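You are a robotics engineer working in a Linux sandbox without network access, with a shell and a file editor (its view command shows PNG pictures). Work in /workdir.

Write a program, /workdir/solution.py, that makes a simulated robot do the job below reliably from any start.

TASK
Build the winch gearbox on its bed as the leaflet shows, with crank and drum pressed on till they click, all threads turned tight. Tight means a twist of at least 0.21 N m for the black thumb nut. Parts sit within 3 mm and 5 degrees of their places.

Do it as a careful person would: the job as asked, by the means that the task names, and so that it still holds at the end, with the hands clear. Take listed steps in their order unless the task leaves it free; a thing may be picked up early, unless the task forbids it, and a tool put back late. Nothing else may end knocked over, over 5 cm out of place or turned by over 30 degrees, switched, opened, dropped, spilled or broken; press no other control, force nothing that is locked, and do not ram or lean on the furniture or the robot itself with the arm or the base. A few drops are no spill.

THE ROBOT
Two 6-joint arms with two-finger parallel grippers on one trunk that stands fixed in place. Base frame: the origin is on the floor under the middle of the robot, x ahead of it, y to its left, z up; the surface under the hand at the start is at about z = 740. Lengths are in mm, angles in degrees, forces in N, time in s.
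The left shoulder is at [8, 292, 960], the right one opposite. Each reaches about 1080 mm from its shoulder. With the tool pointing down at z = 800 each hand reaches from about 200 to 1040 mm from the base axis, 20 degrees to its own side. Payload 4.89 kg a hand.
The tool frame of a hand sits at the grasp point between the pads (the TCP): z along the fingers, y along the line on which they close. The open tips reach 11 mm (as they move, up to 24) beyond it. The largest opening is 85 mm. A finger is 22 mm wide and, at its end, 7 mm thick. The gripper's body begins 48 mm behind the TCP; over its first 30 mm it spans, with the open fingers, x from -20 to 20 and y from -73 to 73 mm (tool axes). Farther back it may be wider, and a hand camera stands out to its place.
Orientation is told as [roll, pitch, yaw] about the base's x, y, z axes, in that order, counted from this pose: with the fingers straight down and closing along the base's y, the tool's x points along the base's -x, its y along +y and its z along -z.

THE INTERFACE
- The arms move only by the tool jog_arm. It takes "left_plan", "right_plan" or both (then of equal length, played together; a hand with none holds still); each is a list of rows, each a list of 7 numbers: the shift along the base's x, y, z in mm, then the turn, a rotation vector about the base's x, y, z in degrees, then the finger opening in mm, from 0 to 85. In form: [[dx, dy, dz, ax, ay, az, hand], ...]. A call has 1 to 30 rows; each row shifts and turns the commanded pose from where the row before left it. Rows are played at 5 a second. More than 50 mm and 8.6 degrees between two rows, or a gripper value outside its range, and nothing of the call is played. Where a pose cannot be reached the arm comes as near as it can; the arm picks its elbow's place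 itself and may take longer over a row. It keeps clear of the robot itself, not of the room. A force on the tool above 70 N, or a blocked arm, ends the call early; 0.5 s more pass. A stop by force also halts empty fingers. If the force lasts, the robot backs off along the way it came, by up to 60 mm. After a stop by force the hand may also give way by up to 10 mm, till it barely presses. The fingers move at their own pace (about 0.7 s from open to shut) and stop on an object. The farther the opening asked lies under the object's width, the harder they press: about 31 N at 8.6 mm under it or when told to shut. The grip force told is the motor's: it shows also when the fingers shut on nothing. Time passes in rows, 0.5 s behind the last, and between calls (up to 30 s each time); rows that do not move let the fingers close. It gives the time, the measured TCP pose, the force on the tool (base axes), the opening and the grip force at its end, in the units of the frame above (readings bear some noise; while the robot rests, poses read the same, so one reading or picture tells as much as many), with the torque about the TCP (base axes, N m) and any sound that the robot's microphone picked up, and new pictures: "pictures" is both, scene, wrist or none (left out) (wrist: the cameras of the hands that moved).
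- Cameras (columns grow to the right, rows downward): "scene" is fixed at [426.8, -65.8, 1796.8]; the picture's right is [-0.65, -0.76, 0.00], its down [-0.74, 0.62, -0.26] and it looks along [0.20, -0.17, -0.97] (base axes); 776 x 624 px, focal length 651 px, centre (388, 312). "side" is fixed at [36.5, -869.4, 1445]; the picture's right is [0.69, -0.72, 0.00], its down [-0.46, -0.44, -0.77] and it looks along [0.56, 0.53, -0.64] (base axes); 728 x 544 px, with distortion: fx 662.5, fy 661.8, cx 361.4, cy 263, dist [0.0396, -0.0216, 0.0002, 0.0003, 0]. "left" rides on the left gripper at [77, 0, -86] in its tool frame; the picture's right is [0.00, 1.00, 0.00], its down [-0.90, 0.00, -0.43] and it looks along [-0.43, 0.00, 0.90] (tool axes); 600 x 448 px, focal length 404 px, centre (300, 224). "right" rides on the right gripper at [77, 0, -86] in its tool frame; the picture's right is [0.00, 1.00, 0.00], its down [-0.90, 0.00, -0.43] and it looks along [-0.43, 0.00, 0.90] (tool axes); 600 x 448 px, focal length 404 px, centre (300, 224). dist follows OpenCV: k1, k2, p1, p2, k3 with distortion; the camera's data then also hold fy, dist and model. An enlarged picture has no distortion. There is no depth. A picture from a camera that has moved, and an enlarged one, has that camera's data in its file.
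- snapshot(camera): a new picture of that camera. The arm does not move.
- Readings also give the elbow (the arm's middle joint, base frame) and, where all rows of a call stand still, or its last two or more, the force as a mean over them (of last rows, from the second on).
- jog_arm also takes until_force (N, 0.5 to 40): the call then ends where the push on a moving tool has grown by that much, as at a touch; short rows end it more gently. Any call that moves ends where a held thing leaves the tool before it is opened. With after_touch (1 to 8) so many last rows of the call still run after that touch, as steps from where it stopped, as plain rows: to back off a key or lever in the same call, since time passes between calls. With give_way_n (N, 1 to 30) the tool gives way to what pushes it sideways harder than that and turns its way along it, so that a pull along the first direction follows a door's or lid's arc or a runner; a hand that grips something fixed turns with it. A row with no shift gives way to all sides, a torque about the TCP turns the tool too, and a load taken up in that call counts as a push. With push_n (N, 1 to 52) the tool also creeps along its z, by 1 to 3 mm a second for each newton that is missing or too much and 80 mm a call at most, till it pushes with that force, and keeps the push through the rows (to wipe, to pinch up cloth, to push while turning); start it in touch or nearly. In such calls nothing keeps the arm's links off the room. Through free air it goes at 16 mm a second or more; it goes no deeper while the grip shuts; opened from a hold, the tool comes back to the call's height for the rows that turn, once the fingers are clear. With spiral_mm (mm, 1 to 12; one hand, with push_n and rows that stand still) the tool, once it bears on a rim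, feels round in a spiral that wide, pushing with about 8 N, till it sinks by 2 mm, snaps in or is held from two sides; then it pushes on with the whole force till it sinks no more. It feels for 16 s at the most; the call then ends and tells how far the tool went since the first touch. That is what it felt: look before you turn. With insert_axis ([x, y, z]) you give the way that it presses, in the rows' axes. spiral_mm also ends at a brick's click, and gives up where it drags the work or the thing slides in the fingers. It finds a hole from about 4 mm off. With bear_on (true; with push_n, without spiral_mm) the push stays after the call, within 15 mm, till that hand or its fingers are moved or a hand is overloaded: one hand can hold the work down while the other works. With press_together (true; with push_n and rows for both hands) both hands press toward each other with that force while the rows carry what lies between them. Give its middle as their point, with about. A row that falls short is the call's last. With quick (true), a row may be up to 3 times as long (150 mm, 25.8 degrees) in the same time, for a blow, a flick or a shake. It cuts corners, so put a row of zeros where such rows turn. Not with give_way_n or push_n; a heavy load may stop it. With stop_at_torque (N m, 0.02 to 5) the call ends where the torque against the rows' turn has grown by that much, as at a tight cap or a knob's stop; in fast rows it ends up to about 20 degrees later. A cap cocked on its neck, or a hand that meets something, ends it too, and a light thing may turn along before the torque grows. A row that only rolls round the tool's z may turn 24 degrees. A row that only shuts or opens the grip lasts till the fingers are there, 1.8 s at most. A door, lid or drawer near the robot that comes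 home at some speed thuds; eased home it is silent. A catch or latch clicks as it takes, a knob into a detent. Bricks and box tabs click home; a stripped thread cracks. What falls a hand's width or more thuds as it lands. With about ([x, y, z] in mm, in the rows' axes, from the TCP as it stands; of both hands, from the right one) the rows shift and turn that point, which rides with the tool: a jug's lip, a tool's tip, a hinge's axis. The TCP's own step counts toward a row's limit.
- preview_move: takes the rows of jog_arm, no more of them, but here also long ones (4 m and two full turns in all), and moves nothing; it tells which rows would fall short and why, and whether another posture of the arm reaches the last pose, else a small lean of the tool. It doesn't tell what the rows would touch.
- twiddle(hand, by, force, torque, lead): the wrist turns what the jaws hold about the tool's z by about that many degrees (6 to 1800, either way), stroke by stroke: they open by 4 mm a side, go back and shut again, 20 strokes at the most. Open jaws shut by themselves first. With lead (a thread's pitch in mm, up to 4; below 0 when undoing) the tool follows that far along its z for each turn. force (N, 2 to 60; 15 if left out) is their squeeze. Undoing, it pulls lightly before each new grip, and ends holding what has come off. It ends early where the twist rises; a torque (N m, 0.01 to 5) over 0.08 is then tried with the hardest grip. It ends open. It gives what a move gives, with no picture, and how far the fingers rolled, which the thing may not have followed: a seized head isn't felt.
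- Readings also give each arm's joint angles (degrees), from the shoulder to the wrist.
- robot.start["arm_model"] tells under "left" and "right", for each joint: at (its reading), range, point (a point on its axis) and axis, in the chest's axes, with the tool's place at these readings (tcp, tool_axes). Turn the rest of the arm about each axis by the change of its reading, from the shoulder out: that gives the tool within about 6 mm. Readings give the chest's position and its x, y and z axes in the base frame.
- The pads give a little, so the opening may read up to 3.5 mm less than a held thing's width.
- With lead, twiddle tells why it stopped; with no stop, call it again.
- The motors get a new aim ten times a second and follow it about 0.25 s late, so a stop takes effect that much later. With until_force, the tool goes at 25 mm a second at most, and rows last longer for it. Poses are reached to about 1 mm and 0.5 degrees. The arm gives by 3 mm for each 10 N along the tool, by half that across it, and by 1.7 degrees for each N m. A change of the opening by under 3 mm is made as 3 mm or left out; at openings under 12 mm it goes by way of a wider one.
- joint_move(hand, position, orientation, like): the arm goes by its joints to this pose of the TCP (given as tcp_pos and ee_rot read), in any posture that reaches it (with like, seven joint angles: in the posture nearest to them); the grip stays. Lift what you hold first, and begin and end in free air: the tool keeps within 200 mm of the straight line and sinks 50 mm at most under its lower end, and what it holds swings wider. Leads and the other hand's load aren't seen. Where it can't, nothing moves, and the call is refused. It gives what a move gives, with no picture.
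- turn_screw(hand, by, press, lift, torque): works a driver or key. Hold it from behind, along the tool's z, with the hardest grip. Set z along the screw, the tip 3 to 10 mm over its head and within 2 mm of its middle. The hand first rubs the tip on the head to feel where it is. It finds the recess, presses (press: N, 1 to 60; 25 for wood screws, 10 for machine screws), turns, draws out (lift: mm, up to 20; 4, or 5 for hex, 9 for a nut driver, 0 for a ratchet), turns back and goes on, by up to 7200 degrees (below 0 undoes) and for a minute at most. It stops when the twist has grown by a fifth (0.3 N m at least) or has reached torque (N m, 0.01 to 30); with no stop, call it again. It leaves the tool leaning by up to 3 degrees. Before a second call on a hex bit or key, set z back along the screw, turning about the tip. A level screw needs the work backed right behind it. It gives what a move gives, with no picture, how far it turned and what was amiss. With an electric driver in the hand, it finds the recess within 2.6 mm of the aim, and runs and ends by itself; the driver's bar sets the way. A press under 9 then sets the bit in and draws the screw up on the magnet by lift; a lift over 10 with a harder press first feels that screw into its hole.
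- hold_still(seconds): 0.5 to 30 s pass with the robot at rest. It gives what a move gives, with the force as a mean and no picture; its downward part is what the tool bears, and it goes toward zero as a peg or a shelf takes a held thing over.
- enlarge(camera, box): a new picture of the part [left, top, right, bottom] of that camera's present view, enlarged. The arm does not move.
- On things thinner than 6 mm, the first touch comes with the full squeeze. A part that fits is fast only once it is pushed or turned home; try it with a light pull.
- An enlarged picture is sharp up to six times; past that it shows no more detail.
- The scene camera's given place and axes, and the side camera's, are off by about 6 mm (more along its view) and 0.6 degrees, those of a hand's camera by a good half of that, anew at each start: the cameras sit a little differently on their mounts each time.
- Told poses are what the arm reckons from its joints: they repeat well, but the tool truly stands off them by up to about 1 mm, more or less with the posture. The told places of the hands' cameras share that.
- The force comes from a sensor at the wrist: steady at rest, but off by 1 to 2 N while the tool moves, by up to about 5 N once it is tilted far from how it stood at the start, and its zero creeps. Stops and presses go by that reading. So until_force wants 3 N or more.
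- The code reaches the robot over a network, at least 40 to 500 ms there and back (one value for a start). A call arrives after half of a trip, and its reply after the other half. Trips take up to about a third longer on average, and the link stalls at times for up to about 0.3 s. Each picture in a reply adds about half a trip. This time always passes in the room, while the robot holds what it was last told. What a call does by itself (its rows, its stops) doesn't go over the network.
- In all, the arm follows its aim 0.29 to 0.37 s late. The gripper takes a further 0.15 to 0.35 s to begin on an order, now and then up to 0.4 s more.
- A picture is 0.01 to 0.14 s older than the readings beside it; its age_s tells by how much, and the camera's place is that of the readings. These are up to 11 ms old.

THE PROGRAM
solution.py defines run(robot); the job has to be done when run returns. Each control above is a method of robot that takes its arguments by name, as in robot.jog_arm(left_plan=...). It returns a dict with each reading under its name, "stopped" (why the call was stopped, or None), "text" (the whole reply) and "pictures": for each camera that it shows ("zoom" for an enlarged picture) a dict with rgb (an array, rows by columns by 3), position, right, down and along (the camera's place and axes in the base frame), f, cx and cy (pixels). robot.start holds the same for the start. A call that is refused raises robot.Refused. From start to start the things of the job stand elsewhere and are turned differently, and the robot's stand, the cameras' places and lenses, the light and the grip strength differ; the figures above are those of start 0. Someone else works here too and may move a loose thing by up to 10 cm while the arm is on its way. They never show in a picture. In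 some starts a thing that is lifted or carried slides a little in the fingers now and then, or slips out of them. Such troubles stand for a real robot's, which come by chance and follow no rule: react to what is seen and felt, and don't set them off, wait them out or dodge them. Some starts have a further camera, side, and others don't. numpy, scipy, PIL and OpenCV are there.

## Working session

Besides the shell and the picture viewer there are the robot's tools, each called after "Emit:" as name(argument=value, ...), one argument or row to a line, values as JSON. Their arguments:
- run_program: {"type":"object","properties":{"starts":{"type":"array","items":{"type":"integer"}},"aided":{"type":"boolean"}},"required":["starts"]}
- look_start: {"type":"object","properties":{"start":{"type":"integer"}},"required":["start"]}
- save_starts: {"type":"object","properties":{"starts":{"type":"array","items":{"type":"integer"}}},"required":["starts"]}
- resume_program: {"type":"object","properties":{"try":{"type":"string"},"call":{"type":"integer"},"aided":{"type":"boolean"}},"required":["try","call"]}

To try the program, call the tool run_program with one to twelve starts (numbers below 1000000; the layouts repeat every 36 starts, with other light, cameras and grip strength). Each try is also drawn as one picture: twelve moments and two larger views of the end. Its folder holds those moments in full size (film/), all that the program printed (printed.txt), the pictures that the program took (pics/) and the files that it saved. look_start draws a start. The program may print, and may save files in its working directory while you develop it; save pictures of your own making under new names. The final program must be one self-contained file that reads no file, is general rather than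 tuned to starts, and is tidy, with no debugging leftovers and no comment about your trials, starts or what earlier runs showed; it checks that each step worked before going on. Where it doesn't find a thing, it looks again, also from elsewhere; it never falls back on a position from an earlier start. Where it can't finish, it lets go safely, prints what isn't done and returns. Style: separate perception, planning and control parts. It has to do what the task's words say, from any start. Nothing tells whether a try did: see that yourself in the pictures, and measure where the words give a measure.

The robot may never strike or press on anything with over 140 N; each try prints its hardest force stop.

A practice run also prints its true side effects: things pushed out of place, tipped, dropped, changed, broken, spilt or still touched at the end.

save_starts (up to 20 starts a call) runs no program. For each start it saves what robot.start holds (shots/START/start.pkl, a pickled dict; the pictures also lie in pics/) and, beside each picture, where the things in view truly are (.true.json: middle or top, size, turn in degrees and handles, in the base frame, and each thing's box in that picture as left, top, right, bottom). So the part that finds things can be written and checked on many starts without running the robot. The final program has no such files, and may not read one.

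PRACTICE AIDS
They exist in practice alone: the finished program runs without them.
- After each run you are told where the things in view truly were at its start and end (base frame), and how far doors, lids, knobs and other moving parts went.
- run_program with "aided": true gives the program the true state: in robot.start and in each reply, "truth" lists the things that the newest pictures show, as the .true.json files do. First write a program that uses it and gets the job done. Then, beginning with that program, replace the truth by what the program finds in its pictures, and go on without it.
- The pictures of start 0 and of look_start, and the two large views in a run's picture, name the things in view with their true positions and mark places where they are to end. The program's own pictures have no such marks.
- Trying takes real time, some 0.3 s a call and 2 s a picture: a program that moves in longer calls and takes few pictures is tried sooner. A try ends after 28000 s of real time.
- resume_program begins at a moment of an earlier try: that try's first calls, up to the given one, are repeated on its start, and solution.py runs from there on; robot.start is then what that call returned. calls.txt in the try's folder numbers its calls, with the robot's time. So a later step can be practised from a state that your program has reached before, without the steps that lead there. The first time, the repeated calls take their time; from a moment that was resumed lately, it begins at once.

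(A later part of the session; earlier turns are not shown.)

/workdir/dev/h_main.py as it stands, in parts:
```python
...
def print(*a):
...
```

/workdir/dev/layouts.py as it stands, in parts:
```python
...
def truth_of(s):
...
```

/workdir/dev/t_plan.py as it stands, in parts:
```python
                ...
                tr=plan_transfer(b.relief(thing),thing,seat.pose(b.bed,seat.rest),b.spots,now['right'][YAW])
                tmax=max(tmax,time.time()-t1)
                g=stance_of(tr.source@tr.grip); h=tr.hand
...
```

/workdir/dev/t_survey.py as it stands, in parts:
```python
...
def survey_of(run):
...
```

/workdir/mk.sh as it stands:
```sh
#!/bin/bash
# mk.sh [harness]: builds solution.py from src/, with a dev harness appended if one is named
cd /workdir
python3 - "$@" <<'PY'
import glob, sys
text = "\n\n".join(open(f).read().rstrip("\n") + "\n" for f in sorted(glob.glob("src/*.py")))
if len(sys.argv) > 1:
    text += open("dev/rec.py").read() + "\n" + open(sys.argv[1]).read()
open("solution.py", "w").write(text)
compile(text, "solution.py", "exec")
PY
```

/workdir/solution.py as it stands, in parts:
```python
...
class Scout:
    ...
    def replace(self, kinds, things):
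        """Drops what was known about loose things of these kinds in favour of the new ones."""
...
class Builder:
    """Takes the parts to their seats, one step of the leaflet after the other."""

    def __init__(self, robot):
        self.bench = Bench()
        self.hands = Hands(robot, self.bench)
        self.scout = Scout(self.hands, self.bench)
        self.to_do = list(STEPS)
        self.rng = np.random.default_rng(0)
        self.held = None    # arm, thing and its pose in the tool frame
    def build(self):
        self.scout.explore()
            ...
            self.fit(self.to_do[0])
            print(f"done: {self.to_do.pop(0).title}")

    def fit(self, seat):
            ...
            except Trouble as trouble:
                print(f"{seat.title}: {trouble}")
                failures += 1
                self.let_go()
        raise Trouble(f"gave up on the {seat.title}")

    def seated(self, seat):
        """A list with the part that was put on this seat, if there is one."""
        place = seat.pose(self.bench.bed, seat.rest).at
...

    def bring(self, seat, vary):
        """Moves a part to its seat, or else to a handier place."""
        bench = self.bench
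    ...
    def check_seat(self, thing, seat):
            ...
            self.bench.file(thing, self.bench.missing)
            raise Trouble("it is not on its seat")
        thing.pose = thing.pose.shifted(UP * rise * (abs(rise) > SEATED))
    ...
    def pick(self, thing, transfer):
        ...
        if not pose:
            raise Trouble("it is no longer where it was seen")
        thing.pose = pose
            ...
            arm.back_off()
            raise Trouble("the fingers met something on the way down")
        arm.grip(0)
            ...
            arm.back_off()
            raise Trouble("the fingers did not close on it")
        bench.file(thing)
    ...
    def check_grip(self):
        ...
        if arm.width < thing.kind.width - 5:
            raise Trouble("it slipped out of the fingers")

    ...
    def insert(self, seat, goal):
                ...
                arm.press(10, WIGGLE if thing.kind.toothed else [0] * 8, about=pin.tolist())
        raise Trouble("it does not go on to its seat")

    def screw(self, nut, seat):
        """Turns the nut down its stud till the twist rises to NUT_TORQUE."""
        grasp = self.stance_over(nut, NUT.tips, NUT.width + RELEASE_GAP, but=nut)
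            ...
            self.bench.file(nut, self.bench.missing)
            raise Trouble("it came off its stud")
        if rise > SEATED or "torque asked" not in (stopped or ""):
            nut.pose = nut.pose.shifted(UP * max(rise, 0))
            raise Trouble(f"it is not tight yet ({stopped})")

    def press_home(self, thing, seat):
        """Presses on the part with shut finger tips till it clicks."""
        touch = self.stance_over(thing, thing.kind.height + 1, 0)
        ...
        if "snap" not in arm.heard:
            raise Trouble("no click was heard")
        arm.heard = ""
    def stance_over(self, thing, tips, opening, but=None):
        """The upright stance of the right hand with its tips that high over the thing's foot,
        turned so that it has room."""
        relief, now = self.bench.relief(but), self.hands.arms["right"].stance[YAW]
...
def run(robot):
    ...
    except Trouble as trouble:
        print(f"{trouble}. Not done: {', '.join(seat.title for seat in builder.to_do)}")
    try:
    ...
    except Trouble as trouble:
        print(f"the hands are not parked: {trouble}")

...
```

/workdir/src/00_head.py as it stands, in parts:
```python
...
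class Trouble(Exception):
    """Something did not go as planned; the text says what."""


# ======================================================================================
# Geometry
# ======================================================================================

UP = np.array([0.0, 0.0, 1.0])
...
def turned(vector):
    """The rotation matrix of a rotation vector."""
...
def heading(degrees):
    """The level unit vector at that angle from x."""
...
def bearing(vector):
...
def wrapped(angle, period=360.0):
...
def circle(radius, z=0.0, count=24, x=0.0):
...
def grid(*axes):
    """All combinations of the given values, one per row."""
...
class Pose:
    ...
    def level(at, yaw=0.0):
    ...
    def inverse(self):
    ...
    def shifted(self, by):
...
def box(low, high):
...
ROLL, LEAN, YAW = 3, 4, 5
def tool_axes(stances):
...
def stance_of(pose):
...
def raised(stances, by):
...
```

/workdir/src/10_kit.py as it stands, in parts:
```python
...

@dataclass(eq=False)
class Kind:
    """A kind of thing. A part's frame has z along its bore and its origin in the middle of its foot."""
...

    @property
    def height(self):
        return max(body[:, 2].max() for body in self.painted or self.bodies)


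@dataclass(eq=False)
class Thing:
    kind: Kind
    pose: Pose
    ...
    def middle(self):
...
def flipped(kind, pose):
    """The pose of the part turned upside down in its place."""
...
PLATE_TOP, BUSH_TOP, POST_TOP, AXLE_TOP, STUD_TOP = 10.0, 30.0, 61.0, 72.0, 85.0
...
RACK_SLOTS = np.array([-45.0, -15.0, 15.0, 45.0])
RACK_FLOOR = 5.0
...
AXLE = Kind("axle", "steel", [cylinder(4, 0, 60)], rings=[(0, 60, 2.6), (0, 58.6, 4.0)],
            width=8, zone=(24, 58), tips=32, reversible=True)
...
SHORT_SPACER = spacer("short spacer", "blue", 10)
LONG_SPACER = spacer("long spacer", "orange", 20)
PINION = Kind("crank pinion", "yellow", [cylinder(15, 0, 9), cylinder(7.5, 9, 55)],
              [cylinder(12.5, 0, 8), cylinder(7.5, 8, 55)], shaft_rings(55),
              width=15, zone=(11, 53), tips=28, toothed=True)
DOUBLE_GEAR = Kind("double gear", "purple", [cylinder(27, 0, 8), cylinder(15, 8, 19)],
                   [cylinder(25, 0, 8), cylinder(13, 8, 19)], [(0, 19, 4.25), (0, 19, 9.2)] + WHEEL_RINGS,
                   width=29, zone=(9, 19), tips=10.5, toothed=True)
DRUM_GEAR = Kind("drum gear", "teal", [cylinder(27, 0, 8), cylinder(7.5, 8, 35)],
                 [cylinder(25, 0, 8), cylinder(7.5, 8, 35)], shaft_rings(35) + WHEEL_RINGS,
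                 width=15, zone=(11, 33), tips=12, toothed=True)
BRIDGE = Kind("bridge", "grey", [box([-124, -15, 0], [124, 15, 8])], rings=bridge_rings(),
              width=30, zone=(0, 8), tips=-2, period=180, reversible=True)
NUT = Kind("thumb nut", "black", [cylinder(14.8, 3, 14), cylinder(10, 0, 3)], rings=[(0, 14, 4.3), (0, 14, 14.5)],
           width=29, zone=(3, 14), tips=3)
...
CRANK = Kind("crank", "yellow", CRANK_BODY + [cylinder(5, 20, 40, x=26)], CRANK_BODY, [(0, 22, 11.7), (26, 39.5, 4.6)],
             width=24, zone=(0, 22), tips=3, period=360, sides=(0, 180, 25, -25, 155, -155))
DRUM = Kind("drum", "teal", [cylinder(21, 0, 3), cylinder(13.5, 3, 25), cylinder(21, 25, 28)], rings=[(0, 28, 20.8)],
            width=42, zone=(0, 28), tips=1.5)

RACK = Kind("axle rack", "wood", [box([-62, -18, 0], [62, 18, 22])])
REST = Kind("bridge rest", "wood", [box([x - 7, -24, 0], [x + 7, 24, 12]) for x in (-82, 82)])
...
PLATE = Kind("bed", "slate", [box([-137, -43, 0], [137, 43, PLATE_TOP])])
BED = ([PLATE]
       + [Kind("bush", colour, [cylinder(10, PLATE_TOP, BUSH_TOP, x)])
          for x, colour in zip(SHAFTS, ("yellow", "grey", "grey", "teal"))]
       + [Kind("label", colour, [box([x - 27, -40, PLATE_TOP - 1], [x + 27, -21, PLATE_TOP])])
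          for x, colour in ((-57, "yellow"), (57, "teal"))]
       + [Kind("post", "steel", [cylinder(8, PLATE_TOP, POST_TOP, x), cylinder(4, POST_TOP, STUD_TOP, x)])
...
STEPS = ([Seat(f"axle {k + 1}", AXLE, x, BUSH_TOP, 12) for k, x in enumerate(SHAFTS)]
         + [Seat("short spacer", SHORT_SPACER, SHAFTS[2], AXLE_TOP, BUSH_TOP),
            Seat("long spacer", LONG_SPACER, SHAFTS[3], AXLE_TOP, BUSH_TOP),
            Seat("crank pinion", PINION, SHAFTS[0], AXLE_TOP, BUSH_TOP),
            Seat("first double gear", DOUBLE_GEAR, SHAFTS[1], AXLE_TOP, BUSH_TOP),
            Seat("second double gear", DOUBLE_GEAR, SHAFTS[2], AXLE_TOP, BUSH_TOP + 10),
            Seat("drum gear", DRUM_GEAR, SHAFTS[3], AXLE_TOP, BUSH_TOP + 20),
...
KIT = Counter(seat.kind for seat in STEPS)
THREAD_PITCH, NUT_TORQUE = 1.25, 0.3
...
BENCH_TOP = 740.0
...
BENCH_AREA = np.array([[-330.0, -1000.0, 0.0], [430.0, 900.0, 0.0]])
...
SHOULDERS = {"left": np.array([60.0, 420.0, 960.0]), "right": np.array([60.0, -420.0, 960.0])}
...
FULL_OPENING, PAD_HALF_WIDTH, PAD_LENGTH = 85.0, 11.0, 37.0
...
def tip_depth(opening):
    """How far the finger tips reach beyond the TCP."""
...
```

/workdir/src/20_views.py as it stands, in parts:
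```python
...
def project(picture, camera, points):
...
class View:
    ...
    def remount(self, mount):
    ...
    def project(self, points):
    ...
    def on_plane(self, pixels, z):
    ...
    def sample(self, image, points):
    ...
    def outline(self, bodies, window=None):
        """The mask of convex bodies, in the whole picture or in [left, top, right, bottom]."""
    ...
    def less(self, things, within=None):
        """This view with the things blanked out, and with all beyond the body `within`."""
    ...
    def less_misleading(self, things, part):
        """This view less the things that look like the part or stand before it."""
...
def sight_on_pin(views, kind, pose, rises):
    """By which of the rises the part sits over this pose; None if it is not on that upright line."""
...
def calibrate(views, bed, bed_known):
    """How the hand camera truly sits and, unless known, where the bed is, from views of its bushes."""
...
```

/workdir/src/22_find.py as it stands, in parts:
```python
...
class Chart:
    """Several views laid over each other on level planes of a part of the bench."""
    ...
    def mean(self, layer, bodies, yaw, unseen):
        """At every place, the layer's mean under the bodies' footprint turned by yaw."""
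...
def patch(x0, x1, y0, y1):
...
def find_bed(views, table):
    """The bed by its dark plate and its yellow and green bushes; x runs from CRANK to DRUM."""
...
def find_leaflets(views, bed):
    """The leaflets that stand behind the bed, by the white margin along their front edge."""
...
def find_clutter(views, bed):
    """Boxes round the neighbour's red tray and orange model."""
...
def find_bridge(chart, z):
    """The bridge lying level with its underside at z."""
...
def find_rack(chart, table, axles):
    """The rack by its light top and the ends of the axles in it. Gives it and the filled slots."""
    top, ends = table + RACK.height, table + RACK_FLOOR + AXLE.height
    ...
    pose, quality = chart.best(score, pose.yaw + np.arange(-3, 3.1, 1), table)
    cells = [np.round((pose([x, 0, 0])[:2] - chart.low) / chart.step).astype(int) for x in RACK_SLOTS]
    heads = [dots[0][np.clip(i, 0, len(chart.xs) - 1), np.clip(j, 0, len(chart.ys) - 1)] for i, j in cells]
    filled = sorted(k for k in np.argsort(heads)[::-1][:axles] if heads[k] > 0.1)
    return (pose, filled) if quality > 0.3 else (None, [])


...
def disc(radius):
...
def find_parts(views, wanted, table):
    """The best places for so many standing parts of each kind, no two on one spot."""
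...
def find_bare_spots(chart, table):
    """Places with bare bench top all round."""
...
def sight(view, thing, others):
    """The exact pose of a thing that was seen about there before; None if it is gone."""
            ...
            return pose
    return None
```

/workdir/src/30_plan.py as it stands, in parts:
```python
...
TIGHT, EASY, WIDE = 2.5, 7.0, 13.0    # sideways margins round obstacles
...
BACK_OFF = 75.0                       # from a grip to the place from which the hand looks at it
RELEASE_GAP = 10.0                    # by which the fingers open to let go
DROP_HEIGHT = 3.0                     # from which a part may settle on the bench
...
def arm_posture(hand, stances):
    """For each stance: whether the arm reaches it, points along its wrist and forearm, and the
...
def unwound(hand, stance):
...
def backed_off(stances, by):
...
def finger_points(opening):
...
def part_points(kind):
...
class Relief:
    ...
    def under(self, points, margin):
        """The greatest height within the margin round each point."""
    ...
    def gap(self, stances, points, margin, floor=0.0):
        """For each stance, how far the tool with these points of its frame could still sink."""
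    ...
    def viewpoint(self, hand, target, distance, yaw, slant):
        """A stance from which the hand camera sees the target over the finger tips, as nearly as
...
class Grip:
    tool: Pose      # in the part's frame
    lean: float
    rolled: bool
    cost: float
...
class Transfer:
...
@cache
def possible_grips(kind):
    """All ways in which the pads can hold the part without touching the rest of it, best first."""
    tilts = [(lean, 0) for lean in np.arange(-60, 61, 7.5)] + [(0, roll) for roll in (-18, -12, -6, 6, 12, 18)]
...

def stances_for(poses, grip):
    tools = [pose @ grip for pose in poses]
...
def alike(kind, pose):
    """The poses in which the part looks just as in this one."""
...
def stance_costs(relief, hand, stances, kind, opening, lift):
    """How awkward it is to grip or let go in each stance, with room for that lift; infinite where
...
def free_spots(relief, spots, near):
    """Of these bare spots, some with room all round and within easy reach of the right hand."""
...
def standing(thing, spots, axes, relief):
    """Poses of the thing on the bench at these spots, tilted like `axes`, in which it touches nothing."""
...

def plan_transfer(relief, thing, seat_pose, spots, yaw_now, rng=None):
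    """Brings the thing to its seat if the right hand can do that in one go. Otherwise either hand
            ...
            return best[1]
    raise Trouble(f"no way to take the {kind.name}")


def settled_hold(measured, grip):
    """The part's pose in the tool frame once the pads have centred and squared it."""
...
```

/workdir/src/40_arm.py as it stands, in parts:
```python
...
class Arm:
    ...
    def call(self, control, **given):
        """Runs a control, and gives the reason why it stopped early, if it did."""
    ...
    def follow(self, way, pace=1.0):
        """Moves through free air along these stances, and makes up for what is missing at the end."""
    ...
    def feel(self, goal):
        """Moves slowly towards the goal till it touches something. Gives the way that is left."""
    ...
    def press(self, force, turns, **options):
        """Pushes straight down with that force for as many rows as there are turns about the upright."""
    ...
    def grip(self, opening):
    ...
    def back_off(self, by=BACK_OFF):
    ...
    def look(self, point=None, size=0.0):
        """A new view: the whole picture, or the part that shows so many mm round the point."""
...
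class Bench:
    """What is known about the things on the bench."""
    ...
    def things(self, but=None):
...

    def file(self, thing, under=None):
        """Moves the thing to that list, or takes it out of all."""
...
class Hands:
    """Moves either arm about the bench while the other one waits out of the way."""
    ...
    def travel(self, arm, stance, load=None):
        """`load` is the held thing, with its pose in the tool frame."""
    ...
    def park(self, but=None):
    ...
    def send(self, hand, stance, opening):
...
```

```bash
cd /workdir && cat > src/24_fallen.py <<'E'
# ======================================================================================
# Perception: parts that were moved or have fallen, in any pose
# ======================================================================================

def colour_patches(view, kind, table):
    """Patches of the part's colour that could be the part: the pixel in the middle of each, and by
    what factor its area is off."""
    usual = ConvexHull(np.vstack(kind.painted or kind.bodies)).area / 4
    scale = view.scale(view.on_plane(np.array(view.shape[::-1]) / 2, table))
    mask = cv2.morphologyEx(np.uint8(view.colour(kind.colour) > 0.5), cv2.MORPH_CLOSE, disc(1.5 * scale))
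    _, _, stats, middles = cv2.connectedComponentsWithStats(mask * np.uint8(view.clear))
    shares = [area / view.scale(view.on_plane(middle, table)) ** 2 / usual for area, middle in zip(stats[1:, 4], middles[1:])]
    return [(middle, max(share, 1 / share)) for middle, share in zip(middles[1:], shares) if 0.15 < share < 2.6]


def likely_places(views, kind, table, near):
    """Where the views show something like the part, best first."""
    ranked = [(view.on_plane(pixel, table + 12), odd) for view in views for pixel, odd in colour_patches(view, kind, table)]
    places = []
    for place, _ in sorted(ranked, key=lambda item: np.linalg.norm(item[0] - near) + 60 * item[1]):
        if all(np.linalg.norm(place - other) > 35 for other in places):
            places.append(place)
    return places


def triangulate(views, kind, table, near):
    """The point at which the rays to the nearest patch of the part's colour meet; None if too few show one."""
    planes, sums = [], []
    for view in views:
        patches = colour_patches(view, kind, table)
        if patches:
            pixel, _ = min(patches, key=lambda patch: np.linalg.norm(view.on_plane(patch[0], near[2]) - near) + 8 * patch[1])
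            ray = view.on_plane(pixel, table) - view.camera.at
            planes.append(np.eye(3) - np.outer(ray, ray) / (ray @ ray))
            sums.append(planes[-1] @ view.camera.at)
    return np.linalg.solve(sum(planes) + 0.003 * np.eye(3), sum(sums) + 0.003 * near) if len(planes) > 1 else None


class Silhouettes:
    """Fits a part's outline to its colour round a point in several views."""

    def __init__(self, views, kind, point):
        self.kind, self.bodies, self.sights = kind, kind.painted or kind.bodies, []
        self.middle = np.vstack(self.bodies).mean(0)
        self.radius = np.linalg.norm(np.vstack(self.bodies) - self.middle, axis=1).max()
        for view in views:
            pixel, half = view.project(point), (self.radius + 14) * view.scale(point)
            (left, top), (right, bottom) = (np.clip(pixel + d, 0, view.shape[::-1]).astype(int) for d in (-half, half))
            if right > left and bottom > top:
                colour, clear = (image[top:bottom, left:right] for image in (view.colour(kind.colour), view.clear))
                colour = clear * cv2.morphologyEx(colour, cv2.MORPH_CLOSE, disc(2 * view.scale(point)))
                self.sights.append((view, (left, top, right, bottom), colour.copy(), clear.copy(), colour.sum()))

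    def overlap(self, pose):
        """What outline and colour have in common, as a share of what either covers."""
        common, either = 0.0, 1.0
        for view, window, colour, clear, area in self.sights:
            mask = view.outline([pose(body) for body in self.bodies], window)
            both = colour[mask > 0].sum()
            common, either = common + both, either + area + clear[mask > 0].sum() - both
        return common / either

    def centred(self, point, axes):
        return Pose(point - axes @ self.middle, axes)

    def polish(self, pose, freedoms):
        """Nudges the pose ever more finely along these of the shifts and turns. Gives overlap and pose."""
        moves = (np.eye(6) * np.repeat([1, np.degrees(1.5 / self.radius)], 3))[freedoms]
        best = self.overlap(pose)
        for size in (4, 2, 1, 0.5):
            before = -1.0
            while best > before:
                before = best
                for move in size * np.vstack([moves, -moves]):
                    trial = self.centred(pose(self.middle) + move[:3], turned(move[3:]) @ pose.axes)
                    best, pose = max((best, pose), (self.overlap(trial), trial), key=lambda option: option[0])
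        return best, pose

    def laid(self, pose, levels):
        """The pose turned on to the face that points down most nearly, and put on the nearest level."""
        corners = np.vstack(self.kind.bodies)
        normals = ConvexHull(pose(corners)).equations[:, :3]
        turn = Rotation.align_vectors(-UP, normals[np.argmin(normals[:, 2])])[0].as_matrix()
        pose = self.centred(pose(self.middle), turn @ pose.axes)
        bottom = pose(corners)[:, 2].min()
        return pose.shifted(UP * (min(levels, key=lambda level: abs(level - bottom)) - bottom))

    def fit(self, point, levels):
        """The best overlap and its pose; lying flat on one of the levels counts in a pose's favour."""
        turns = np.arange(0, self.kind.period or 1, 30)
        angles = [(turn, tilt, yaw) for turn in turns for tilt in range(0, 181, 18)
                  for yaw in np.linspace(0, 360, 1 + int(19 * np.sin(np.radians(tilt))), endpoint=False)]
        trials = [self.centred(point, axes) for axes in Rotation.from_euler("zyz", angles, degrees=True).as_matrix()]
        starts = []
        for pose in sorted(trials, key=self.overlap, reverse=True):
            if len(starts) < 6 and all(self.angle(pose, other) > 40 for other in starts):
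                starts.append(pose)
        free = [self.polish(pose, range(6)) for pose in starts]
        flat = [self.polish(self.laid(pose, levels), [0, 1, 5]) for _, pose in free]
        return max(free + [(overlap + 0.04, pose) for overlap, pose in flat], key=lambda option: option[0])

    def angle(self, a, b):
        cosines = (a.axes * b.axes).sum(0)[[0, 2] if self.kind.period else [2]]
        return np.degrees(np.arccos(np.clip((np.abs(cosines) if self.kind.reversible else cosines).min(), -1, 1)))


def drum_ends(views, pose):
    """The drum's outline is the same both ways round; its foot is the end with the dark bore."""
    darkness = 0.0
    for end, sign in ((pose, 1), (flipped(DRUM, pose), -1)):
        for view in views:
            sight_line = view.camera.at - end.at
            facing = -end.axes[:, 2] @ sight_line / np.linalg.norm(sight_line)
            bore, face = (view.sample(view.rgb, end(circle(radius))).mean() for radius in (4, 15))
            if facing > 0.25 and view.sample(view.clear, end(circle(15))).mean() > 0.7:
                darkness += sign * facing * (0.8 - bore / face)
    return pose if darkness > 0 else flipped(DRUM, pose)


def find_pose(views, kind, table, near, known):
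    """The part near that point, however it lies; None if there is none."""
    rough = Thing(kind, Pose(near - UP * kind.height / 2))
    point = triangulate([view.less_misleading(known, rough) for view in views], kind, table, near)
    if point is None:
        return None
    rough = Thing(kind, Pose(point - UP * kind.height / 2))
    levels = table + np.array([0, REST.height if kind is BRIDGE else PLATE_TOP])
    overlap, pose = Silhouettes([view.less_misleading(known, rough) for view in views], kind, point).fit(point, levels)
    if kind is DRUM:
        pose = drum_ends(views, pose)
    if kind.reversible and pose.axes[2, 2] < 0:
        pose = flipped(kind, pose)
    if not kind.period:
        pose = pose @ Pose.level([0, 0, 0], bearing(pose.axes[2]))
    return Thing(kind, pose) if overlap > 0.5 else None
E
cat > src/45_scout.py <<'E'
# ======================================================================================
# Control: looking round
# ======================================================================================

SURVEY_DISTANCE = 430.0
SURVEY = [("left", x, 540) for x in (260, 20, -220)] + [("right", -220, 170), ("right", -220, -270), ("right", 20, -270),
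                                                        ("right", 260, -270), ("right", 260, 170), ("right", 20, 170)]
SURVEY_SHIFTS = [(0, 0, 0), (-90, 110, 0), (40, -400, 0)]
# Distance, yaw and slant of the views of the bed from which each hand camera is calibrated.
CALIBRATION = {"right": [(280, 0, 12), (190, -90, 12), (200, -150, 12), (190, 0, 30), (180, 0, 0), (190, 90, 12), (200, 150, 12)],
               "left": [(330, -45, 40), (200, -45, 40), (220, -100, 30), (220, 10, 30)]}
SEATED = 2.5    # how far off its seat a part may seem to sit


def view_size(kind):
    """How many mm a close view of such a part should show."""
    return 45 + 2 * max(abs(x) + radius for x, _, radius in kind.rings)


class Scout:
    """Carries the hand cameras about, and keeps what is known of the bench up to date."""

    def __init__(self, hands, bench):
        self.hands, self.bench = hands, bench

    def view(self, target, distance, yaw=0.0, slant=0.0, size=None, hands=("right", "left")):
        """A list with one view of the target; empty if no hand gets to see it."""
        relief = self.bench.relief()
        options = [(*relief.viewpoint(hand, target, distance, yaw, slant), hand) for hand in hands]
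        stance, cost, hand = min(options, key=lambda option: option[1] + 40 * (option[2] == "left"))
        if stance is None:
            return []
        try:
            arm = self.hands.send(hand, stance, FULL_OPENING)
        except Trouble:
            return []
        return [arm.look(target, size) if size else arm.look()]

    def survey(self, shift):
        """Views of the whole workplace, by hand."""
        views = {"left": [], "right": []}
        for hand, x, y in SURVEY:
            views[hand] += self.view(self.bench.bed.at + [x, y, 0] + shift, SURVEY_DISTANCE, hands=[hand])
        return views

    def explore(self):
        """Finds the bed, what stands round it, and the parts; calibrates the hand cameras on the way."""
        bench = self.bench
        bench.fixed = [Thing(Kind("unseen", "", [box([200, -1100, 0], [1500, 1100, 275])]), bench.bed)]
        self.hands.park()
        bench.bed = self.look_for_bed()
        surveys = self.survey(SURVEY_SHIFTS[0])
        views = surveys["left"] + surveys["right"]
        self.note_fixtures(views)
        for hand in ("right", "left"):
            mount = self.calibrate_hand(hand)
            for view in surveys[hand]:
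                view.remount(mount)
        self.note_fixtures(views)
        bench.spots = find_bare_spots(self.chart(views), bench.table)
        self.note_parts(views)
        for shift in SURVEY_SHIFTS[1:]:
            if any(self.lacking(kind) for kind in KIT):
                self.note_parts(sum(self.survey(shift).values(), []))

    def look_for_bed(self):
        views = []
        for x, y in itertools.product((650, 850, 450), (-300, 50, -600)):
            views += self.view(np.array([x, y, BENCH_TOP]), SURVEY_DISTANCE, slant=10, hands=["right"])
            bed = find_bed(views, BENCH_TOP) if views else None
            if bed:
                return bed
        raise Defeat("the bed is not found")

    def calibrate_hand(self, hand):
        arm, views = self.hands.arms[hand], []
        for farther in (0, 40):
            for distance, yaw, slant in CALIBRATION[hand]:
                views += self.view(self.bench.bed([0, 0, BUSH_TOP]), distance + farther, yaw, slant, 150, [hand])
            try:
                arm.mount, self.bench.bed = calibrate(views, self.bench.bed, hand == "left")
                return arm.mount
            except Trouble as trouble:
                print(f"{hand} camera: {trouble}")
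        if hand == "right":
            raise Defeat("the right hand camera cannot be calibrated")
        return arm.mount

    def chart(self, views):
        return Chart(views, self.bench.bed.at + [-340, -600, 0], self.bench.bed.at + [440, 560, 0])

    def unexplained(self, views, but=None):
        """The views with only the bench top left in them, and what is not yet known on it."""
        known = [thing for thing in self.bench.things() if thing.kind is not but]
        return [view.less(known, self.bench.bed.at + box(*BENCH_AREA)) for view in views]

    def known(self, kind):
        return [thing for thing in self.bench.loose if thing.kind is kind]

    def lacking(self, kind):
        return KIT[kind] - sum(thing.kind is kind for thing in self.bench.loose + self.bench.fitted)

    def note_fixtures(self, views):
        bed = self.bench.bed
        self.bench.fixed = [Thing(kind, bed) for kind in BED] + find_leaflets(views, bed) + find_clutter(views, bed)

    def note_parts(self, views):
        """Looks for the parts that are still lacking, as they were laid out."""
        bench = self.bench
        if self.lacking(BRIDGE):
            pose = find_bridge(self.chart(self.unexplained(views)), bench.table + REST.height)
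            if pose:
                self.note(Thing(BRIDGE, pose))
        for kinds in ([SHORT_SPACER, LONG_SPACER, PINION, DOUBLE_GEAR, DRUM_GEAR, CRANK, DRUM], [NUT]):
            wanted = {kind: self.lacking(kind) for kind in kinds if self.lacking(kind)}
            bench.loose += find_parts(self.unexplained(views), wanted, bench.table)
        if self.lacking(AXLE):
            self.note_rack(views)

    def note(self, thing):
        self.bench.file(thing, self.bench.loose)
        if thing.kind is BRIDGE and thing.upright and abs(thing.pose.at[2] - self.bench.table - REST.height) < 1:
            self.bench.fixed.append(Thing(REST, thing.pose.shifted(-UP * REST.height)))

    def note_rack(self, views):
        """Finds the rack, and looks into each of its slots."""
        bench = self.bench
        before = [thing for thing in bench.things() if thing.kind is RACK or bench.racked(thing)]
        pose = find_rack(self.chart(views), bench.table, self.lacking(AXLE) + sum(map(bench.racked, before)))
        axles = []
        for x in RACK_SLOTS if pose else ():
            axle = Thing(AXLE, pose @ Pose.level([x, 0, RACK_FLOOR]))
            for view in self.view(axle.pose(UP * AXLE.height), 190, 0, 10, view_size(AXLE) + 30):
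                axles += [Thing(AXLE, seen) for seen in [sight(view, axle, [])] if seen]
        if axles:
            for thing in before:
                bench.file(thing)
            bench.fixed.append(Thing(RACK, pose))
            bench.loose += axles

    def find(self, kind):
        """The loose parts of this kind, after a search for any that went missing."""
        bench = self.bench
        lost = [thing for thing in bench.missing if thing.kind is kind]
        near = np.append(lost[0].middle[:2], bench.table) if lost else bench.bed.at
        for shift in [None] * bool(lost) + SURVEY_SHIFTS:
            if self.lacking(kind):
                views = sum(self.survey(shift).values() if shift else (self.view(near, 340, yaw, 8) for yaw in (0, 120)), [])
                if kind is AXLE and (not lost or bench.racked(lost[0])):
                    self.note_rack(views)
                for place in likely_places(self.unexplained(views, but=PLATE), kind, bench.table, near)[:4]:
                    if self.lacking(kind) and all(np.linalg.norm(thing.middle - place) > 25 for thing in self.known(kind)):
                        self.examine(kind, place)
        for thing in lost:
            bench.file(thing)
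        if not self.known(kind):
            raise Defeat(f"no {kind.name} is found")
        return self.known(kind)

    def examine(self, kind, place):
        """Looks at the place from all sides, and notes the part if it is there."""
        length = np.ptp(np.vstack(kind.bodies), axis=0).max()
        views = sum((self.view(place, 170 + 0.7 * length, yaw, 28, 90 + length) for yaw in (150, 60, -30, -120)), [])
        thing = find_pose(views, kind, self.bench.table, place, self.bench.things())
        if thing:
            self.note(thing)

    def height_on_pin(self, thing, rises):
        """By how much the thing sits over the pose in which it is believed to be; None if it is gone.
        The right hand has just backed off from it."""
        kind, arm, top = thing.kind, self.hands.arms["right"], thing.pose(UP * thing.kind.height)
        views, yaw = [arm.look(top, view_size(kind))], arm.stance[YAW]
        for turns in ([-110], [110, 180]):
            for turn in turns:
                views += self.view(top, 170 + 100 * (kind is BRIDGE), yaw + turn * np.sign(yaw + 0.1), 25, view_size(kind), ["right"])
            rise = sight_on_pin(views, kind, thing.pose, rises)
            if rise is not None and abs(rise) <= SEATED:
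                break
        return rise
E
python3 - <<'E'
p='/workdir/src/22_find.py'; s=open(p).read()
s=s.replace('''    """The rack by its light top and the ends of the axles in it. Gives it and the filled slots."""''','''    """The rack by its light top and the ends of so many axles in it."""''')
a=s.index('    cells = [np.round((pose([x, 0, 0])'); b=s.index('    return (pose, filled) if quality > 0.3 else (None, [])\n')
s=s[:a]+'    return pose if quality > 0.3 else None\n'+s[b+len('    return (pose, filled) if quality > 0.3 else (None, [])\n'):]
open(p,'w').write(s)
p='/workdir/src/00_head.py'; s=open(p).read()
s=s.replace('''    """Something did not go as planned; the text says what."""
''','''    """Something did not go as planned; the text says what."""


class Defeat(Exception):
    """The job cannot go on; the text says why."""
''')
open(p,'w').write(s)
p='/workdir/src/40_arm.py'; s=open(p).read()
s=s.replace('''    def file(self, thing, under=None):''','''    def racked(self, thing):
        """Whether it is an axle that stands in the rack."""
        return thing.kind is AXLE and thing.upright and abs(thing.pose.at[2] - self.table - RACK_FLOOR) < 2

    def file(self, thing, under=None):''')
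open(p,'w').write(s)
E
cat > src/50_job.py <<'E'
# ======================================================================================
# Control: the job
# ======================================================================================

ATTEMPTS = 12
HOVER = 14.0                           # over the place where a carried part first touches
SLIDE = 6.5                            # how far a part may have slid out of the fingers unnoticed
WIGGLE = [3] * 4 + [-3] * 8 + [3] * 4  # degrees a row, to let gear teeth find their gaps
PRESSING_FORCES = (30, 38, 46)


class Builder:
    """Takes the parts to their seats, one step of the leaflet after the other."""

    def __init__(self, robot):
        self.bench = Bench()
        self.hands = Hands(robot, self.bench)
        self.scout = Scout(self.hands, self.bench)
        self.to_do = list(STEPS)
        self.rng = np.random.default_rng(0)
        self.held = None    # arm, thing and its pose in the tool frame

    def build(self):
        self.scout.explore()
        while self.to_do:
            self.fit(self.to_do[0])
            print(f"done: {self.to_do.pop(0).title}")

    def fit(self, seat):
        failures = 0
        for _ in range(ATTEMPTS):
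            try:
                if not self.seated(seat):
                    self.bring(seat, failures > 1)
                for thing in self.seated(seat):
                    self.check_seat(thing, seat)
                    if seat.home:
                        (self.screw if seat.kind is NUT else self.press_home)(thing, seat)
                    return
            except Trouble as trouble:
                print(f"{seat.title}: {trouble}")
                failures += 1
                self.let_go(seat)
        raise Defeat(f"gave up on the {seat.title}")

    def seated(self, seat):
        """A list with the part that was put on this seat, if there is one."""
        place = seat.pose(self.bench.bed, seat.rest).at
        return [thing for thing in self.bench.fitted
                if thing.kind is seat.kind and np.linalg.norm((thing.pose.at - place)[:2]) < 5]

    def bring(self, seat, vary):
        """Moves a part to its seat, or else to a handier place."""
        bench = self.bench
        thing = min(self.scout.find(seat.kind),
                    key=lambda thing: (thing.upright, np.linalg.norm(thing.middle - SHOULDERS["right"])))
        transfer = plan_transfer(bench.relief(but=thing), thing, seat.pose(bench.bed, seat.rest), bench.spots,
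                                 self.hands.arms["right"].stance[YAW], self.rng if vary else None)
        if not transfer:
            bench.file(thing, bench.missing)
            raise Trouble("there is no way to take it")
        self.pick(thing, transfer)
        if not transfer.seats:
            self.lower(transfer.goal, 0)
            self.release(transfer.goal, bench.loose if thing.upright else bench.missing)
        elif self.lower(transfer.goal, seat.entry - seat.rest) < SLIDE:
            self.release(transfer.goal, bench.fitted)
        else:
            raise Trouble("it does not go on to its seat")

    def check_seat(self, thing, seat):
        rise = self.scout.height_on_pin(thing, np.arange(-10 if seat.home else -3, 24))
        if rise is None:
            self.bench.file(thing, self.bench.missing)
            raise Trouble("it is not on its seat")
        thing.pose = thing.pose.shifted(UP * rise * (abs(rise) > SEATED))
        if rise > SEATED:
            self.bench.file(thing, self.bench.loose)
            raise Trouble(f"it sits {rise} mm too high")

    def pick(self, thing, transfer):
        bench, kind = self.bench, thing.kind
        thing.pose = transfer.source
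        arm = self.hands.send(transfer.hand, backed_off(stance_of(thing.pose @ transfer.grip), BACK_OFF), transfer.opening)
        bench.file(thing, bench.missing)
        pose = sight(arm.look(thing.middle, view_size(kind) + kind.height / 2), thing, bench.things())
        if not pose:
            raise Trouble("it is no longer where it was seen")
        thing.pose = pose
        grasp = unwound(arm.hand, stance_of(pose @ transfer.grip))
        arm.follow([backed_off(grasp, 40)], pace=0.5)
        if arm.feel(grasp) > 3:
            arm.back_off()
            raise Trouble("the fingers met something on the way down")
        arm.grip(0)
        if abs(arm.width - kind.width) > 4:
            arm.grip(transfer.opening)
            arm.back_off()
            raise Trouble("the fingers did not close on it")
        bench.file(thing)
        self.held, arm.heard = (arm, thing, settled_hold(arm.pose.inverse() @ pose, transfer.grip)), ""

    def check_grip(self):
        arm, thing, _ = self.held
        if arm.width < thing.kind.width - 5:
            raise Trouble("it slipped out of the fingers")

    def lower(self, goal, way):
        """Carries the held part over the goal and lowers it by feel; for the last `way` mm it slides
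        on a pin or in a hole. Gives by how much it stays short."""
        arm, thing, hold = self.held
        home = unwound(arm.hand, stance_of(goal @ hold.inverse()))
        self.hands.travel(arm, raised(home, way + HOVER), Thing(thing.kind, hold))
        place, short = home[:2], np.inf
        for attempt in range(5):
            self.check_grip()
            arm.feel(np.array([*place, home[2] - 5, *home[3:]]))
            before, short = short, arm.stance[2] - home[2]
            if short < 2 or not way or before - 0.5 < short < SLIDE:
                break
            if attempt and short > way - 5:
                arm.press(10, [0] * 5, spiral_mm=5)
            else:
                pin = (goal.at - arm.pose.at) * [1, 1, 0]
                arm.press(10, WIGGLE if thing.kind.toothed else [0] * 8, about=pin.tolist())
            place = arm.stance[:2]
        self.check_grip()
        return short

    def release(self, pose, under):
        arm, thing, _ = self.held
        self.held, thing.pose = None, pose
        self.bench.file(thing, under)
        arm.grip(thing.kind.width + RELEASE_GAP)
        arm.back_off()

    def let_go(self, seat):
        """Puts a held part back where it came from. One that has slipped out counts as missing,
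        unless it may have fallen on to its seat."""
        if not self.held:
            return
        arm, thing, hold = self.held
        try:
            self.check_grip()
            short = self.lower(thing.pose, self.bench.depth_on_pin(thing))
            self.release(thing.pose, self.bench.loose if short < SLIDE else self.bench.missing)
        except Trouble:
            if self.held:
                self.held, thing.pose = None, arm.pose @ hold
                drop = thing.pose.at - seat.pose(self.bench.bed, seat.rest).at
                over_seat = np.linalg.norm(drop[:2]) < 10
                thing.pose = thing.pose.shifted(-drop * over_seat)
                self.bench.file(thing, self.bench.fitted if over_seat else self.bench.missing)
                arm.grip(thing.kind.width + RELEASE_GAP)

    def screw(self, nut, seat):
        """Turns the nut down its stud till the twist rises to NUT_TORQUE."""
        grasp = self.stance_over(nut, NUT.tips, NUT.width + RELEASE_GAP, but=nut)
        arm = self.hands.send("right", raised(grasp, 25), NUT.width + RELEASE_GAP)
        arm.feel(grasp)
        stopped = None
        for _ in range(6):
            stopped = stopped or arm.call("twiddle", hand="right", by=1800, lead=THREAD_PITCH, torque=NUT_TORQUE)
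        arm.grip(NUT.width + RELEASE_GAP)
        arm.back_off()
        nut.pose = seat.pose(self.bench.bed, seat.home)
        rise = self.scout.height_on_pin(nut, np.arange(-3, 14))
        if rise is None:
            self.bench.file(nut, self.bench.missing)
            raise Trouble("it came off its stud")
        if rise > SEATED or "torque asked" not in (stopped or ""):
            nut.pose = nut.pose.shifted(UP * max(rise, 0))
            raise Trouble(f"it is not tight yet ({stopped})")

    def press_home(self, thing, seat):
        """Presses on the part with shut finger tips till it clicks."""
        touch = self.stance_over(thing, thing.kind.height + 1, 0)
        arm = self.hands.send("right", raised(touch, 20), 0)
        arm.feel(raised(touch, -6))
        for force in PRESSING_FORCES:
            if "snap" not in arm.heard:
                arm.press(force, [0] * 10)
        arm.back_off()
        if "snap" not in arm.heard:
            raise Trouble("no click was heard")

    def stance_over(self, thing, tips, opening, but=None):
        """The upright stance of the right hand with its tips that high over the thing's foot,
        turned so that it has room."""
        relief, now = self.bench.relief(but), self.hands.arms["right"].stance[YAW]
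        at = thing.pose.at + UP * (tips + tip_depth(opening))
        stances = grid(at[:1], at[1:2], at[2:], [0], [0], now + np.arange(-180, 180, 15))
        reached, _, yaws = arm_posture("right", stances)
        cramped = sum(relief.gap(stances, finger_points(opening), margin) < 0 for margin in (TIGHT, EASY))
        return unwound("right", stances[np.argmin(1000 * ~reached + 200 * cramped + np.abs(yaws - now))])


def run(robot):
    builder = Builder(robot)
    try:
        builder.build()
    except (Trouble, Defeat) as trouble:
        print(f"{trouble}. Not done: {', '.join(seat.title for seat in builder.to_do)}")
    try:
        builder.hands.park()
    except Trouble as trouble:
        print(f"the hands are not parked: {trouble}")
E
python3 - <<'E'
p='/workdir/src/50_job.py'; s=open(p).read()
s=s.replace("self.lower(thing.pose, self.bench.depth_on_pin(thing))","self.lower(thing.pose, (RACK.height - RACK_FLOOR) * self.bench.racked(thing))")
open(p,'w').write(s)
p='/workdir/src/30_plan.py'; s=open(p).read()
s=s.replace('''    raise Trouble(f"no way to take the {kind.name}")
''','''    return None
''')
open(p,'w').write(s)
E
grep -n "def route" -A24 src/30_plan.py | tail -8
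```

```text
153-            ramps = track[:, 2] - gap + HEADROOM - CLIMB * np.maximum(np.abs(run[:, None] - run) - 12, 0)
154-            track[:, 2] = np.maximum(track[:, 2], ramps.max(1))
155-            if arm_posture(hand, track[np.abs(track - start).max(1) > 3])[0].all():
156-                return [*track, goal]
157-        raise Trouble(f"no free way for the {hand} hand")
158-
159-    def viewpoint(self, hand, target, distance, yaw, slant):
160-        """A stance from which the hand camera sees the target over the finger tips, as nearly as
```

```bash
cd /workdir && python3 - <<'E'
p='src/50_job.py'; s=open(p).read()
s=s.replace('''            short = self.lower(thing.pose, (RACK.height - RACK_FLOOR) * self.bench.racked(thing))
''','''            points = thing.pose(part_points(thing.kind))
            short = self.lower(thing.pose, (self.bench.relief().under(points, EASY) - points[:, 2]).max())
''')
s=s.replace("if short < 2 or not way or before","if short < 2 or way < 2 or before")
open(p,'w').write(s)

p='src/45_scout.py'; s=open(p).read()
s=s.replace("if kind is AXLE and (not lost or bench.racked(lost[0])):","if views and kind is AXLE and (not lost or bench.racked(lost[0])):")
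open(p,'w').write(s)

p='src/10_kit.py'; s=open(p).read()
s=s.replace("width=42, zone=(0, 28), tips=1.5)","width=42, zone=(22, 28), tips=1.5)")
s=s.replace('''    @property
    def upright(self):
        return self.pose.axes[2, 2] > 0.995
''','''    @property
    def tilt(self):
        return np.degrees(np.arccos(np.clip(self.pose.axes[2, 2], -1, 1)))

    @property
    def upright(self):
        return self.tilt < 5
''')
open(p,'w').write(s)

p='src/30_plan.py'; s=open(p).read()
a=s.index('@cache\ndef possible_grips'); b=s.index('def stances_for')
s=s[:a]+'''@cache
def possible_grips(kind, steepest):
    """All ways in which the pads can hold the part without touching the rest of it, best first.
    The fingers come from at most `steepest` off its axis."""
    tilts = [(lean, 0) for lean in np.arange(-180, 180, 7.5) if abs(lean) <= steepest]
    tilts += [(0, roll) for roll in (-12, -6, 6, 12) if kind.period]
    rises = (0, 3, -3, 6, 10, -7) + (14, 18, 23) * (steepest > 90)
    hulls = [ConvexHull(body).equations for body in kind.bodies]
    fingers = np.vstack([finger_points(kind.width + gap) for gap in (4, 12, 24)])
    flanks = grid([0], [-kind.width / 2, kind.width / 2], np.linspace(*kind.zone, 41)).reshape(2, -1, 3)
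    depth, full_bite, grips = tip_depth(kind.width), min(kind.zone[1] - max(kind.zone[0], kind.tips), 10), []
    for (lean, roll), side in itertools.product(tilts, kind.sides):
        axes, sides = tool_axes([0, 0, 0, roll, lean, side]), flanks @ turned(UP * side).T
        corner = PAD_HALF_WIDTH * abs(axes[2, 0]) + kind.width / 2 * abs(axes[2, 1])
        for offset, rise in itertools.product((0, -4.5, 4.5, -9, 9), rises):
            tool = Pose(UP * (kind.tips + rise + corner) + offset * heading(side) - depth * axes[:, 2], axes)
            tool = tool.shifted(axes[:, 1] * tool.inverse()(UP * np.mean(kind.zone))[1])
            x, _, z = np.moveaxis(tool.inverse()(sides), -1, 0)
            covered = (np.abs(x) <= PAD_HALF_WIDTH - 1) & (z <= depth - 0.5 * abs(axes[2, 0])) & (z >= depth - PAD_LENGTH)
            bite = covered.mean(1).min() * np.ptp(kind.zone)
            if bite >= (7.5 if roll else 3.5) and all(
                    (tool(fingers) @ faces[:, :3].T + faces[:, 3]).max(1).min() > 1 for faces in hulls):
                twist = min(abs(wrapped(side, 180)), 30)
                cost = abs(lean) + 3 * abs(roll) + twist + abs(rise) + 0.3 * abs(offset) + 3 * max(full_bite - bite, 0)
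                grips.append(Grip(tool, roll != 0, cost))
    return sorted(grips, key=lambda grip: grip.cost)


'''+s[b:]
s=s.replace('''    tool: Pose      # in the part's frame
    lean: float
''','''    tool: Pose      # in the part's frame
''')
a=s.index('def plan_transfer'); b=s.index('def settled_hold')
s=s[:a]+'''def destinations(relief, thing, seat_pose, spots):
    """Where the thing may go next, best first: whether that is its seat, its poses there, and how
    far off its axis the fingers may come. A part that cannot be stood up in one go is set down
    leaning, so that it tips the rest of the way, or else brought into the open as it lies."""
    if thing.upright or thing.kind is AXLE:
        yield True, alike(thing.kind, seat_pose), 60 if thing.kind is AXLE else 23
    near = free_spots(relief, spots, thing.middle)
    if thing.kind is AXLE:
        yield False, standing(thing, near, turned([0, 90, 0]), relief), 120
    elif thing.upright:
        yield False, standing(thing, near, np.eye(3), relief), 60
    else:
        for tilt in (0, 15, 35, 55):
            if tilt < max(thing.tilt - 40, 1):
                yield False, standing(thing, near[:6], turned([0, tilt, 0]), relief), 180
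        yield False, standing(thing, near[:6], thing.pose.axes, relief), 180


def plan_transfer(relief, thing, seat_pose, spots, yaw_now, rng=None):
    """The easiest way to bring the thing to its seat with the right hand, or else with either hand
    to a handier place; None if there is none. With rng the choice varies."""
    kind, sources = thing.kind, alike(thing.kind, thing.pose)

    def noisy(costs):
        return costs + (rng.uniform(0, 20, len(costs)) if rng else 0)

    @cache
    def picks_with(grip, hand, gap):
        picks = stances_for(sources, grip.tool)
        return picks, noisy(stance_costs(relief, hand, picks, kind, kind.width + gap, 70 if kind is AXLE else 45))

    for seats, goals, steepest in destinations(relief, thing, seat_pose, spots):
        best = (np.inf, None)
        for grip, hand, gap in itertools.product(possible_grips(kind, steepest), ["right"] + ["left"] * (not seats), (22, 10)):
            cost = grip.cost + 25 * (hand == "left") + 20 * (gap < 22)
            if cost >= best[0] or not goals or (seats and grip.rolled and kind is not BRIDGE):
                continue
            picks, pick_costs = picks_with(grip, hand, gap)
            if cost + pick_costs.min() >= best[0]:
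                continue
            places = raised(stances_for(goals, grip.tool), 0 if seats else DROP_HEIGHT)
            place_costs = noisy(stance_costs(relief, hand, places, kind, kind.width + RELEASE_GAP, 70))
            place_costs += 0.02 * np.linalg.norm(places[:, :3] - thing.middle, axis=1) * (not seats)
            pick_yaws, place_yaws = arm_posture(hand, picks)[2], arm_posture(hand, places)[2]
            totals = (cost + (pick_costs + 0.02 * np.abs(pick_yaws - yaw_now))[:, None] + place_costs
                      + 0.04 * np.abs(pick_yaws[:, None] - place_yaws))
            i, j = np.unravel_index(np.argmin(totals), totals.shape)
            if totals[i, j] < best[0]:
                best = (totals[i, j], Transfer(hand, sources[i], grip.tool, kind.width + gap, goals[j], seats))
        if best[1]:
            return best[1]
    return None


'''+s[b:]
s=s.replace("@dataclass\nclass Grip:","@dataclass(eq=False)\nclass Grip:")
open(p,'w').write(s)
E
cd dev; sed -i 's/                tmax=max(tmax,time.time()-t1)$/                tmax=max(tmax,time.time()-t1)\n                if not tr: raise Trouble("no way to take")/' t_plan.py
(python3 t_plan.py $(seq 0 17) > /tmp/pa.txt 2>&1 &) ; python3 t_plan.py $(seq 18 35) > /tmp/pb.txt 2>&1; sleep 15; cat /tmp/pa.txt /tmp/pb.txt | sed "s/first double gear/dg1/g; s/second double gear/dg2/g; s/thumb //g; s/'//g; s/ lean/ l/g"
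```

```text
0 [ 632. -350.] 8s max 1.8 []
1 [ 632. -250.] 6s max 1.1 []
2 [ 782. -300.] 6s max 1.0 [drum gear: l-23]
3 [ 532. -250.] 7s max 1.6 [crank: l-7 tight]
4 [ 782. -350.] 7s max 1.1 []
5 [ 882. -250.] 7s max 1.2 [crank pinion: l8, dg2: l22, bridge: roll12, nut 2: l-7]
6 [ 532. -250.] 7s max 1.2 [drum: l15]
7 [ 832. -250.] 5s max 1.0 [axle 4: l-7, drum gear: l-22, bridge: l-7, crank: l-22]
8 [ 832. -250.] 8s max 1.1 [dg1: l-15, dg2:Lrelay l-22, bridge: roll-6, crank: rows61]
9 [ 832. -250.] 6s max 1.2 [long spacer: l-7, dg2: l-7]
10 [ 882. -250.] 7s max 1.2 [short spacer: l-7, dg2:Lrelay l-22, drum gear: l22, bridge: roll12, crank: rows62]
11 [ 832. -350.] 7s max 1.1 [crank pinion: l15]
12 [ 882. -250.] 7s max 1.1 [axle 4: l-7, long spacer: l-22, dg1: l-7, dg2:relay l-38, bridge: roll12]
13 [ 532. -250.] 7s max 1.3 []
14 [ 832. -250.] 11s max 2.7 [short spacer: l-7, long spacer:relay l-30, dg2: l-15, drum gear:Lrelay l-22]
15 [ 632. -250.] 6s max 1.2 []
16 [ 732. -250.] 7s max 1.2 [crank: l7]
17 [ 532. -250.] 7s max 1.2 []
18 [ 832. -250.] 11s max 1.7 [long spacer:relay l-30, dg2: l15, drum gear:Lrelay l-38, crank: rows60]
19 [ 732. -300.] 6s max 1.1 []
20 [ 832. -250.] 8s max 1.8 [short spacer: l-15, dg2: l8, drum gear: l15, bridge: l8, drum:relay l45]
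21 [ 832. -250.] 9s max 2.7 [axle 3: l8, axle 4: l8, drum gear:relay l38, bridge: l7]
22 [ 632. -250.] 6s max 1.1 [crank pinion: l15, dg2: l8, crank: rows77]
23 [ 732. -250.] 7s max 1.3 [crank pinion: l8]
24 [ 532. -250.] 6s max 1.0 []
25 [ 782. -350.] 8s max 2.1 [crank pinion:relay l-30]
26 [ 732. -250.] 10s max 3.7 [drum gear: l22, crank:relay roll-12, crank: rows61]
27 [ 732. -250.] 7s max 1.3 [dg2: l-7, drum gear: l-7]
28 [ 632. -250.] 7s max 1.3 [crank: rows70]
29 [ 732. -250.] 7s max 1.2 [crank: rows70]
30 [ 832. -250.] 7s max 1.5 [dg2: l-15, drum gear: l-7, crank: l-15]
31 [ 782. -250.] 7s max 1.3 [drum gear: l22, nut 2: l15, crank: rows59]
32 [ 782. -250.] 8s max 1.4 [short spacer: l-7, crank pinion: l-15, dg2:Lrelay l-7]
33 [ 732. -300.] 7s max 1.3 [dg2: l-22]
34 [ 782. -250.] 8s max 1.3 [dg2:relay l-38, drum gear: l-7]
35 [ 732. -300.] 7s max 1.2 [drum gear: l-15]
```

```bash
cd /workdir/dev && cat > t_bridge.py <<'E'
from t_survey import *
for d in sorted(glob.glob('/workdir/runs/014*')):
    run=d.split('/')[-1]; s=int(run.split('start')[1])%36
    R,b,views=survey_of(run); T=[t for t in truth_of(s) if K.get(t['name']) is BRIDGE][0]
    b.fixed=[t for t in b.fixed if t.kind not in (REST,RACK)]; b.loose=[]
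    sc=Scout(None,b); p=find_bridge(sc.chart(sc.unexplained(views)),b.table+12)
    rack=find_rack(sc.chart(views),b.table,4); A=np.mean([t['centre'] for t in truth_of(s) if K.get(t['name']) is AXLE],0)
    print(run,p and ((p.at-T['centre'])[:2],round(wrapped(p.yaw-T['yaw'],180),1)),(rack.at-A)[:2])
E
python3 t_bridge.py; cd ..; ./mk.sh dev/h_main.py
```

```text
014_start0 (array([ 0.47, -0.03]), -0.0) [0.22 0.47]
014_start1 (array([-0.08, -3.08]), 0.0) [-0.08 -2.58]
014_start11 (array([-2.31,  1.5 ]), 0.0) [-1.31  1.5 ]
014_start12 (array([-1.88,  1.82]), -0.0) [-0.38  1.82]
014_start14 (array([-2.01,  1.34]), 0.0) [-0.26  1.34]
014_start15 (array([-1.21,  1.63]), -1.0) [-0.21  1.63]
014_start16 (array([-1.49, -0.7 ]), 0.0) [ 1.51 -0.2 ]
014_start18 (array([0.91, 0.22]), 0.0) [0.16 0.97]
014_start26 (array([-2.39,  2.36]), -0.0) [-1.39  0.36]
014_start5 (array([-1.67,  0.79]), -0.0) [-1.67 -0.21]
014_start6 (array([1.07, 0.3 ]), 0.0) [1.57 0.05]
014_start8 (array([-2.35,  2.61]), 0.0) [-1.1   3.11]
```

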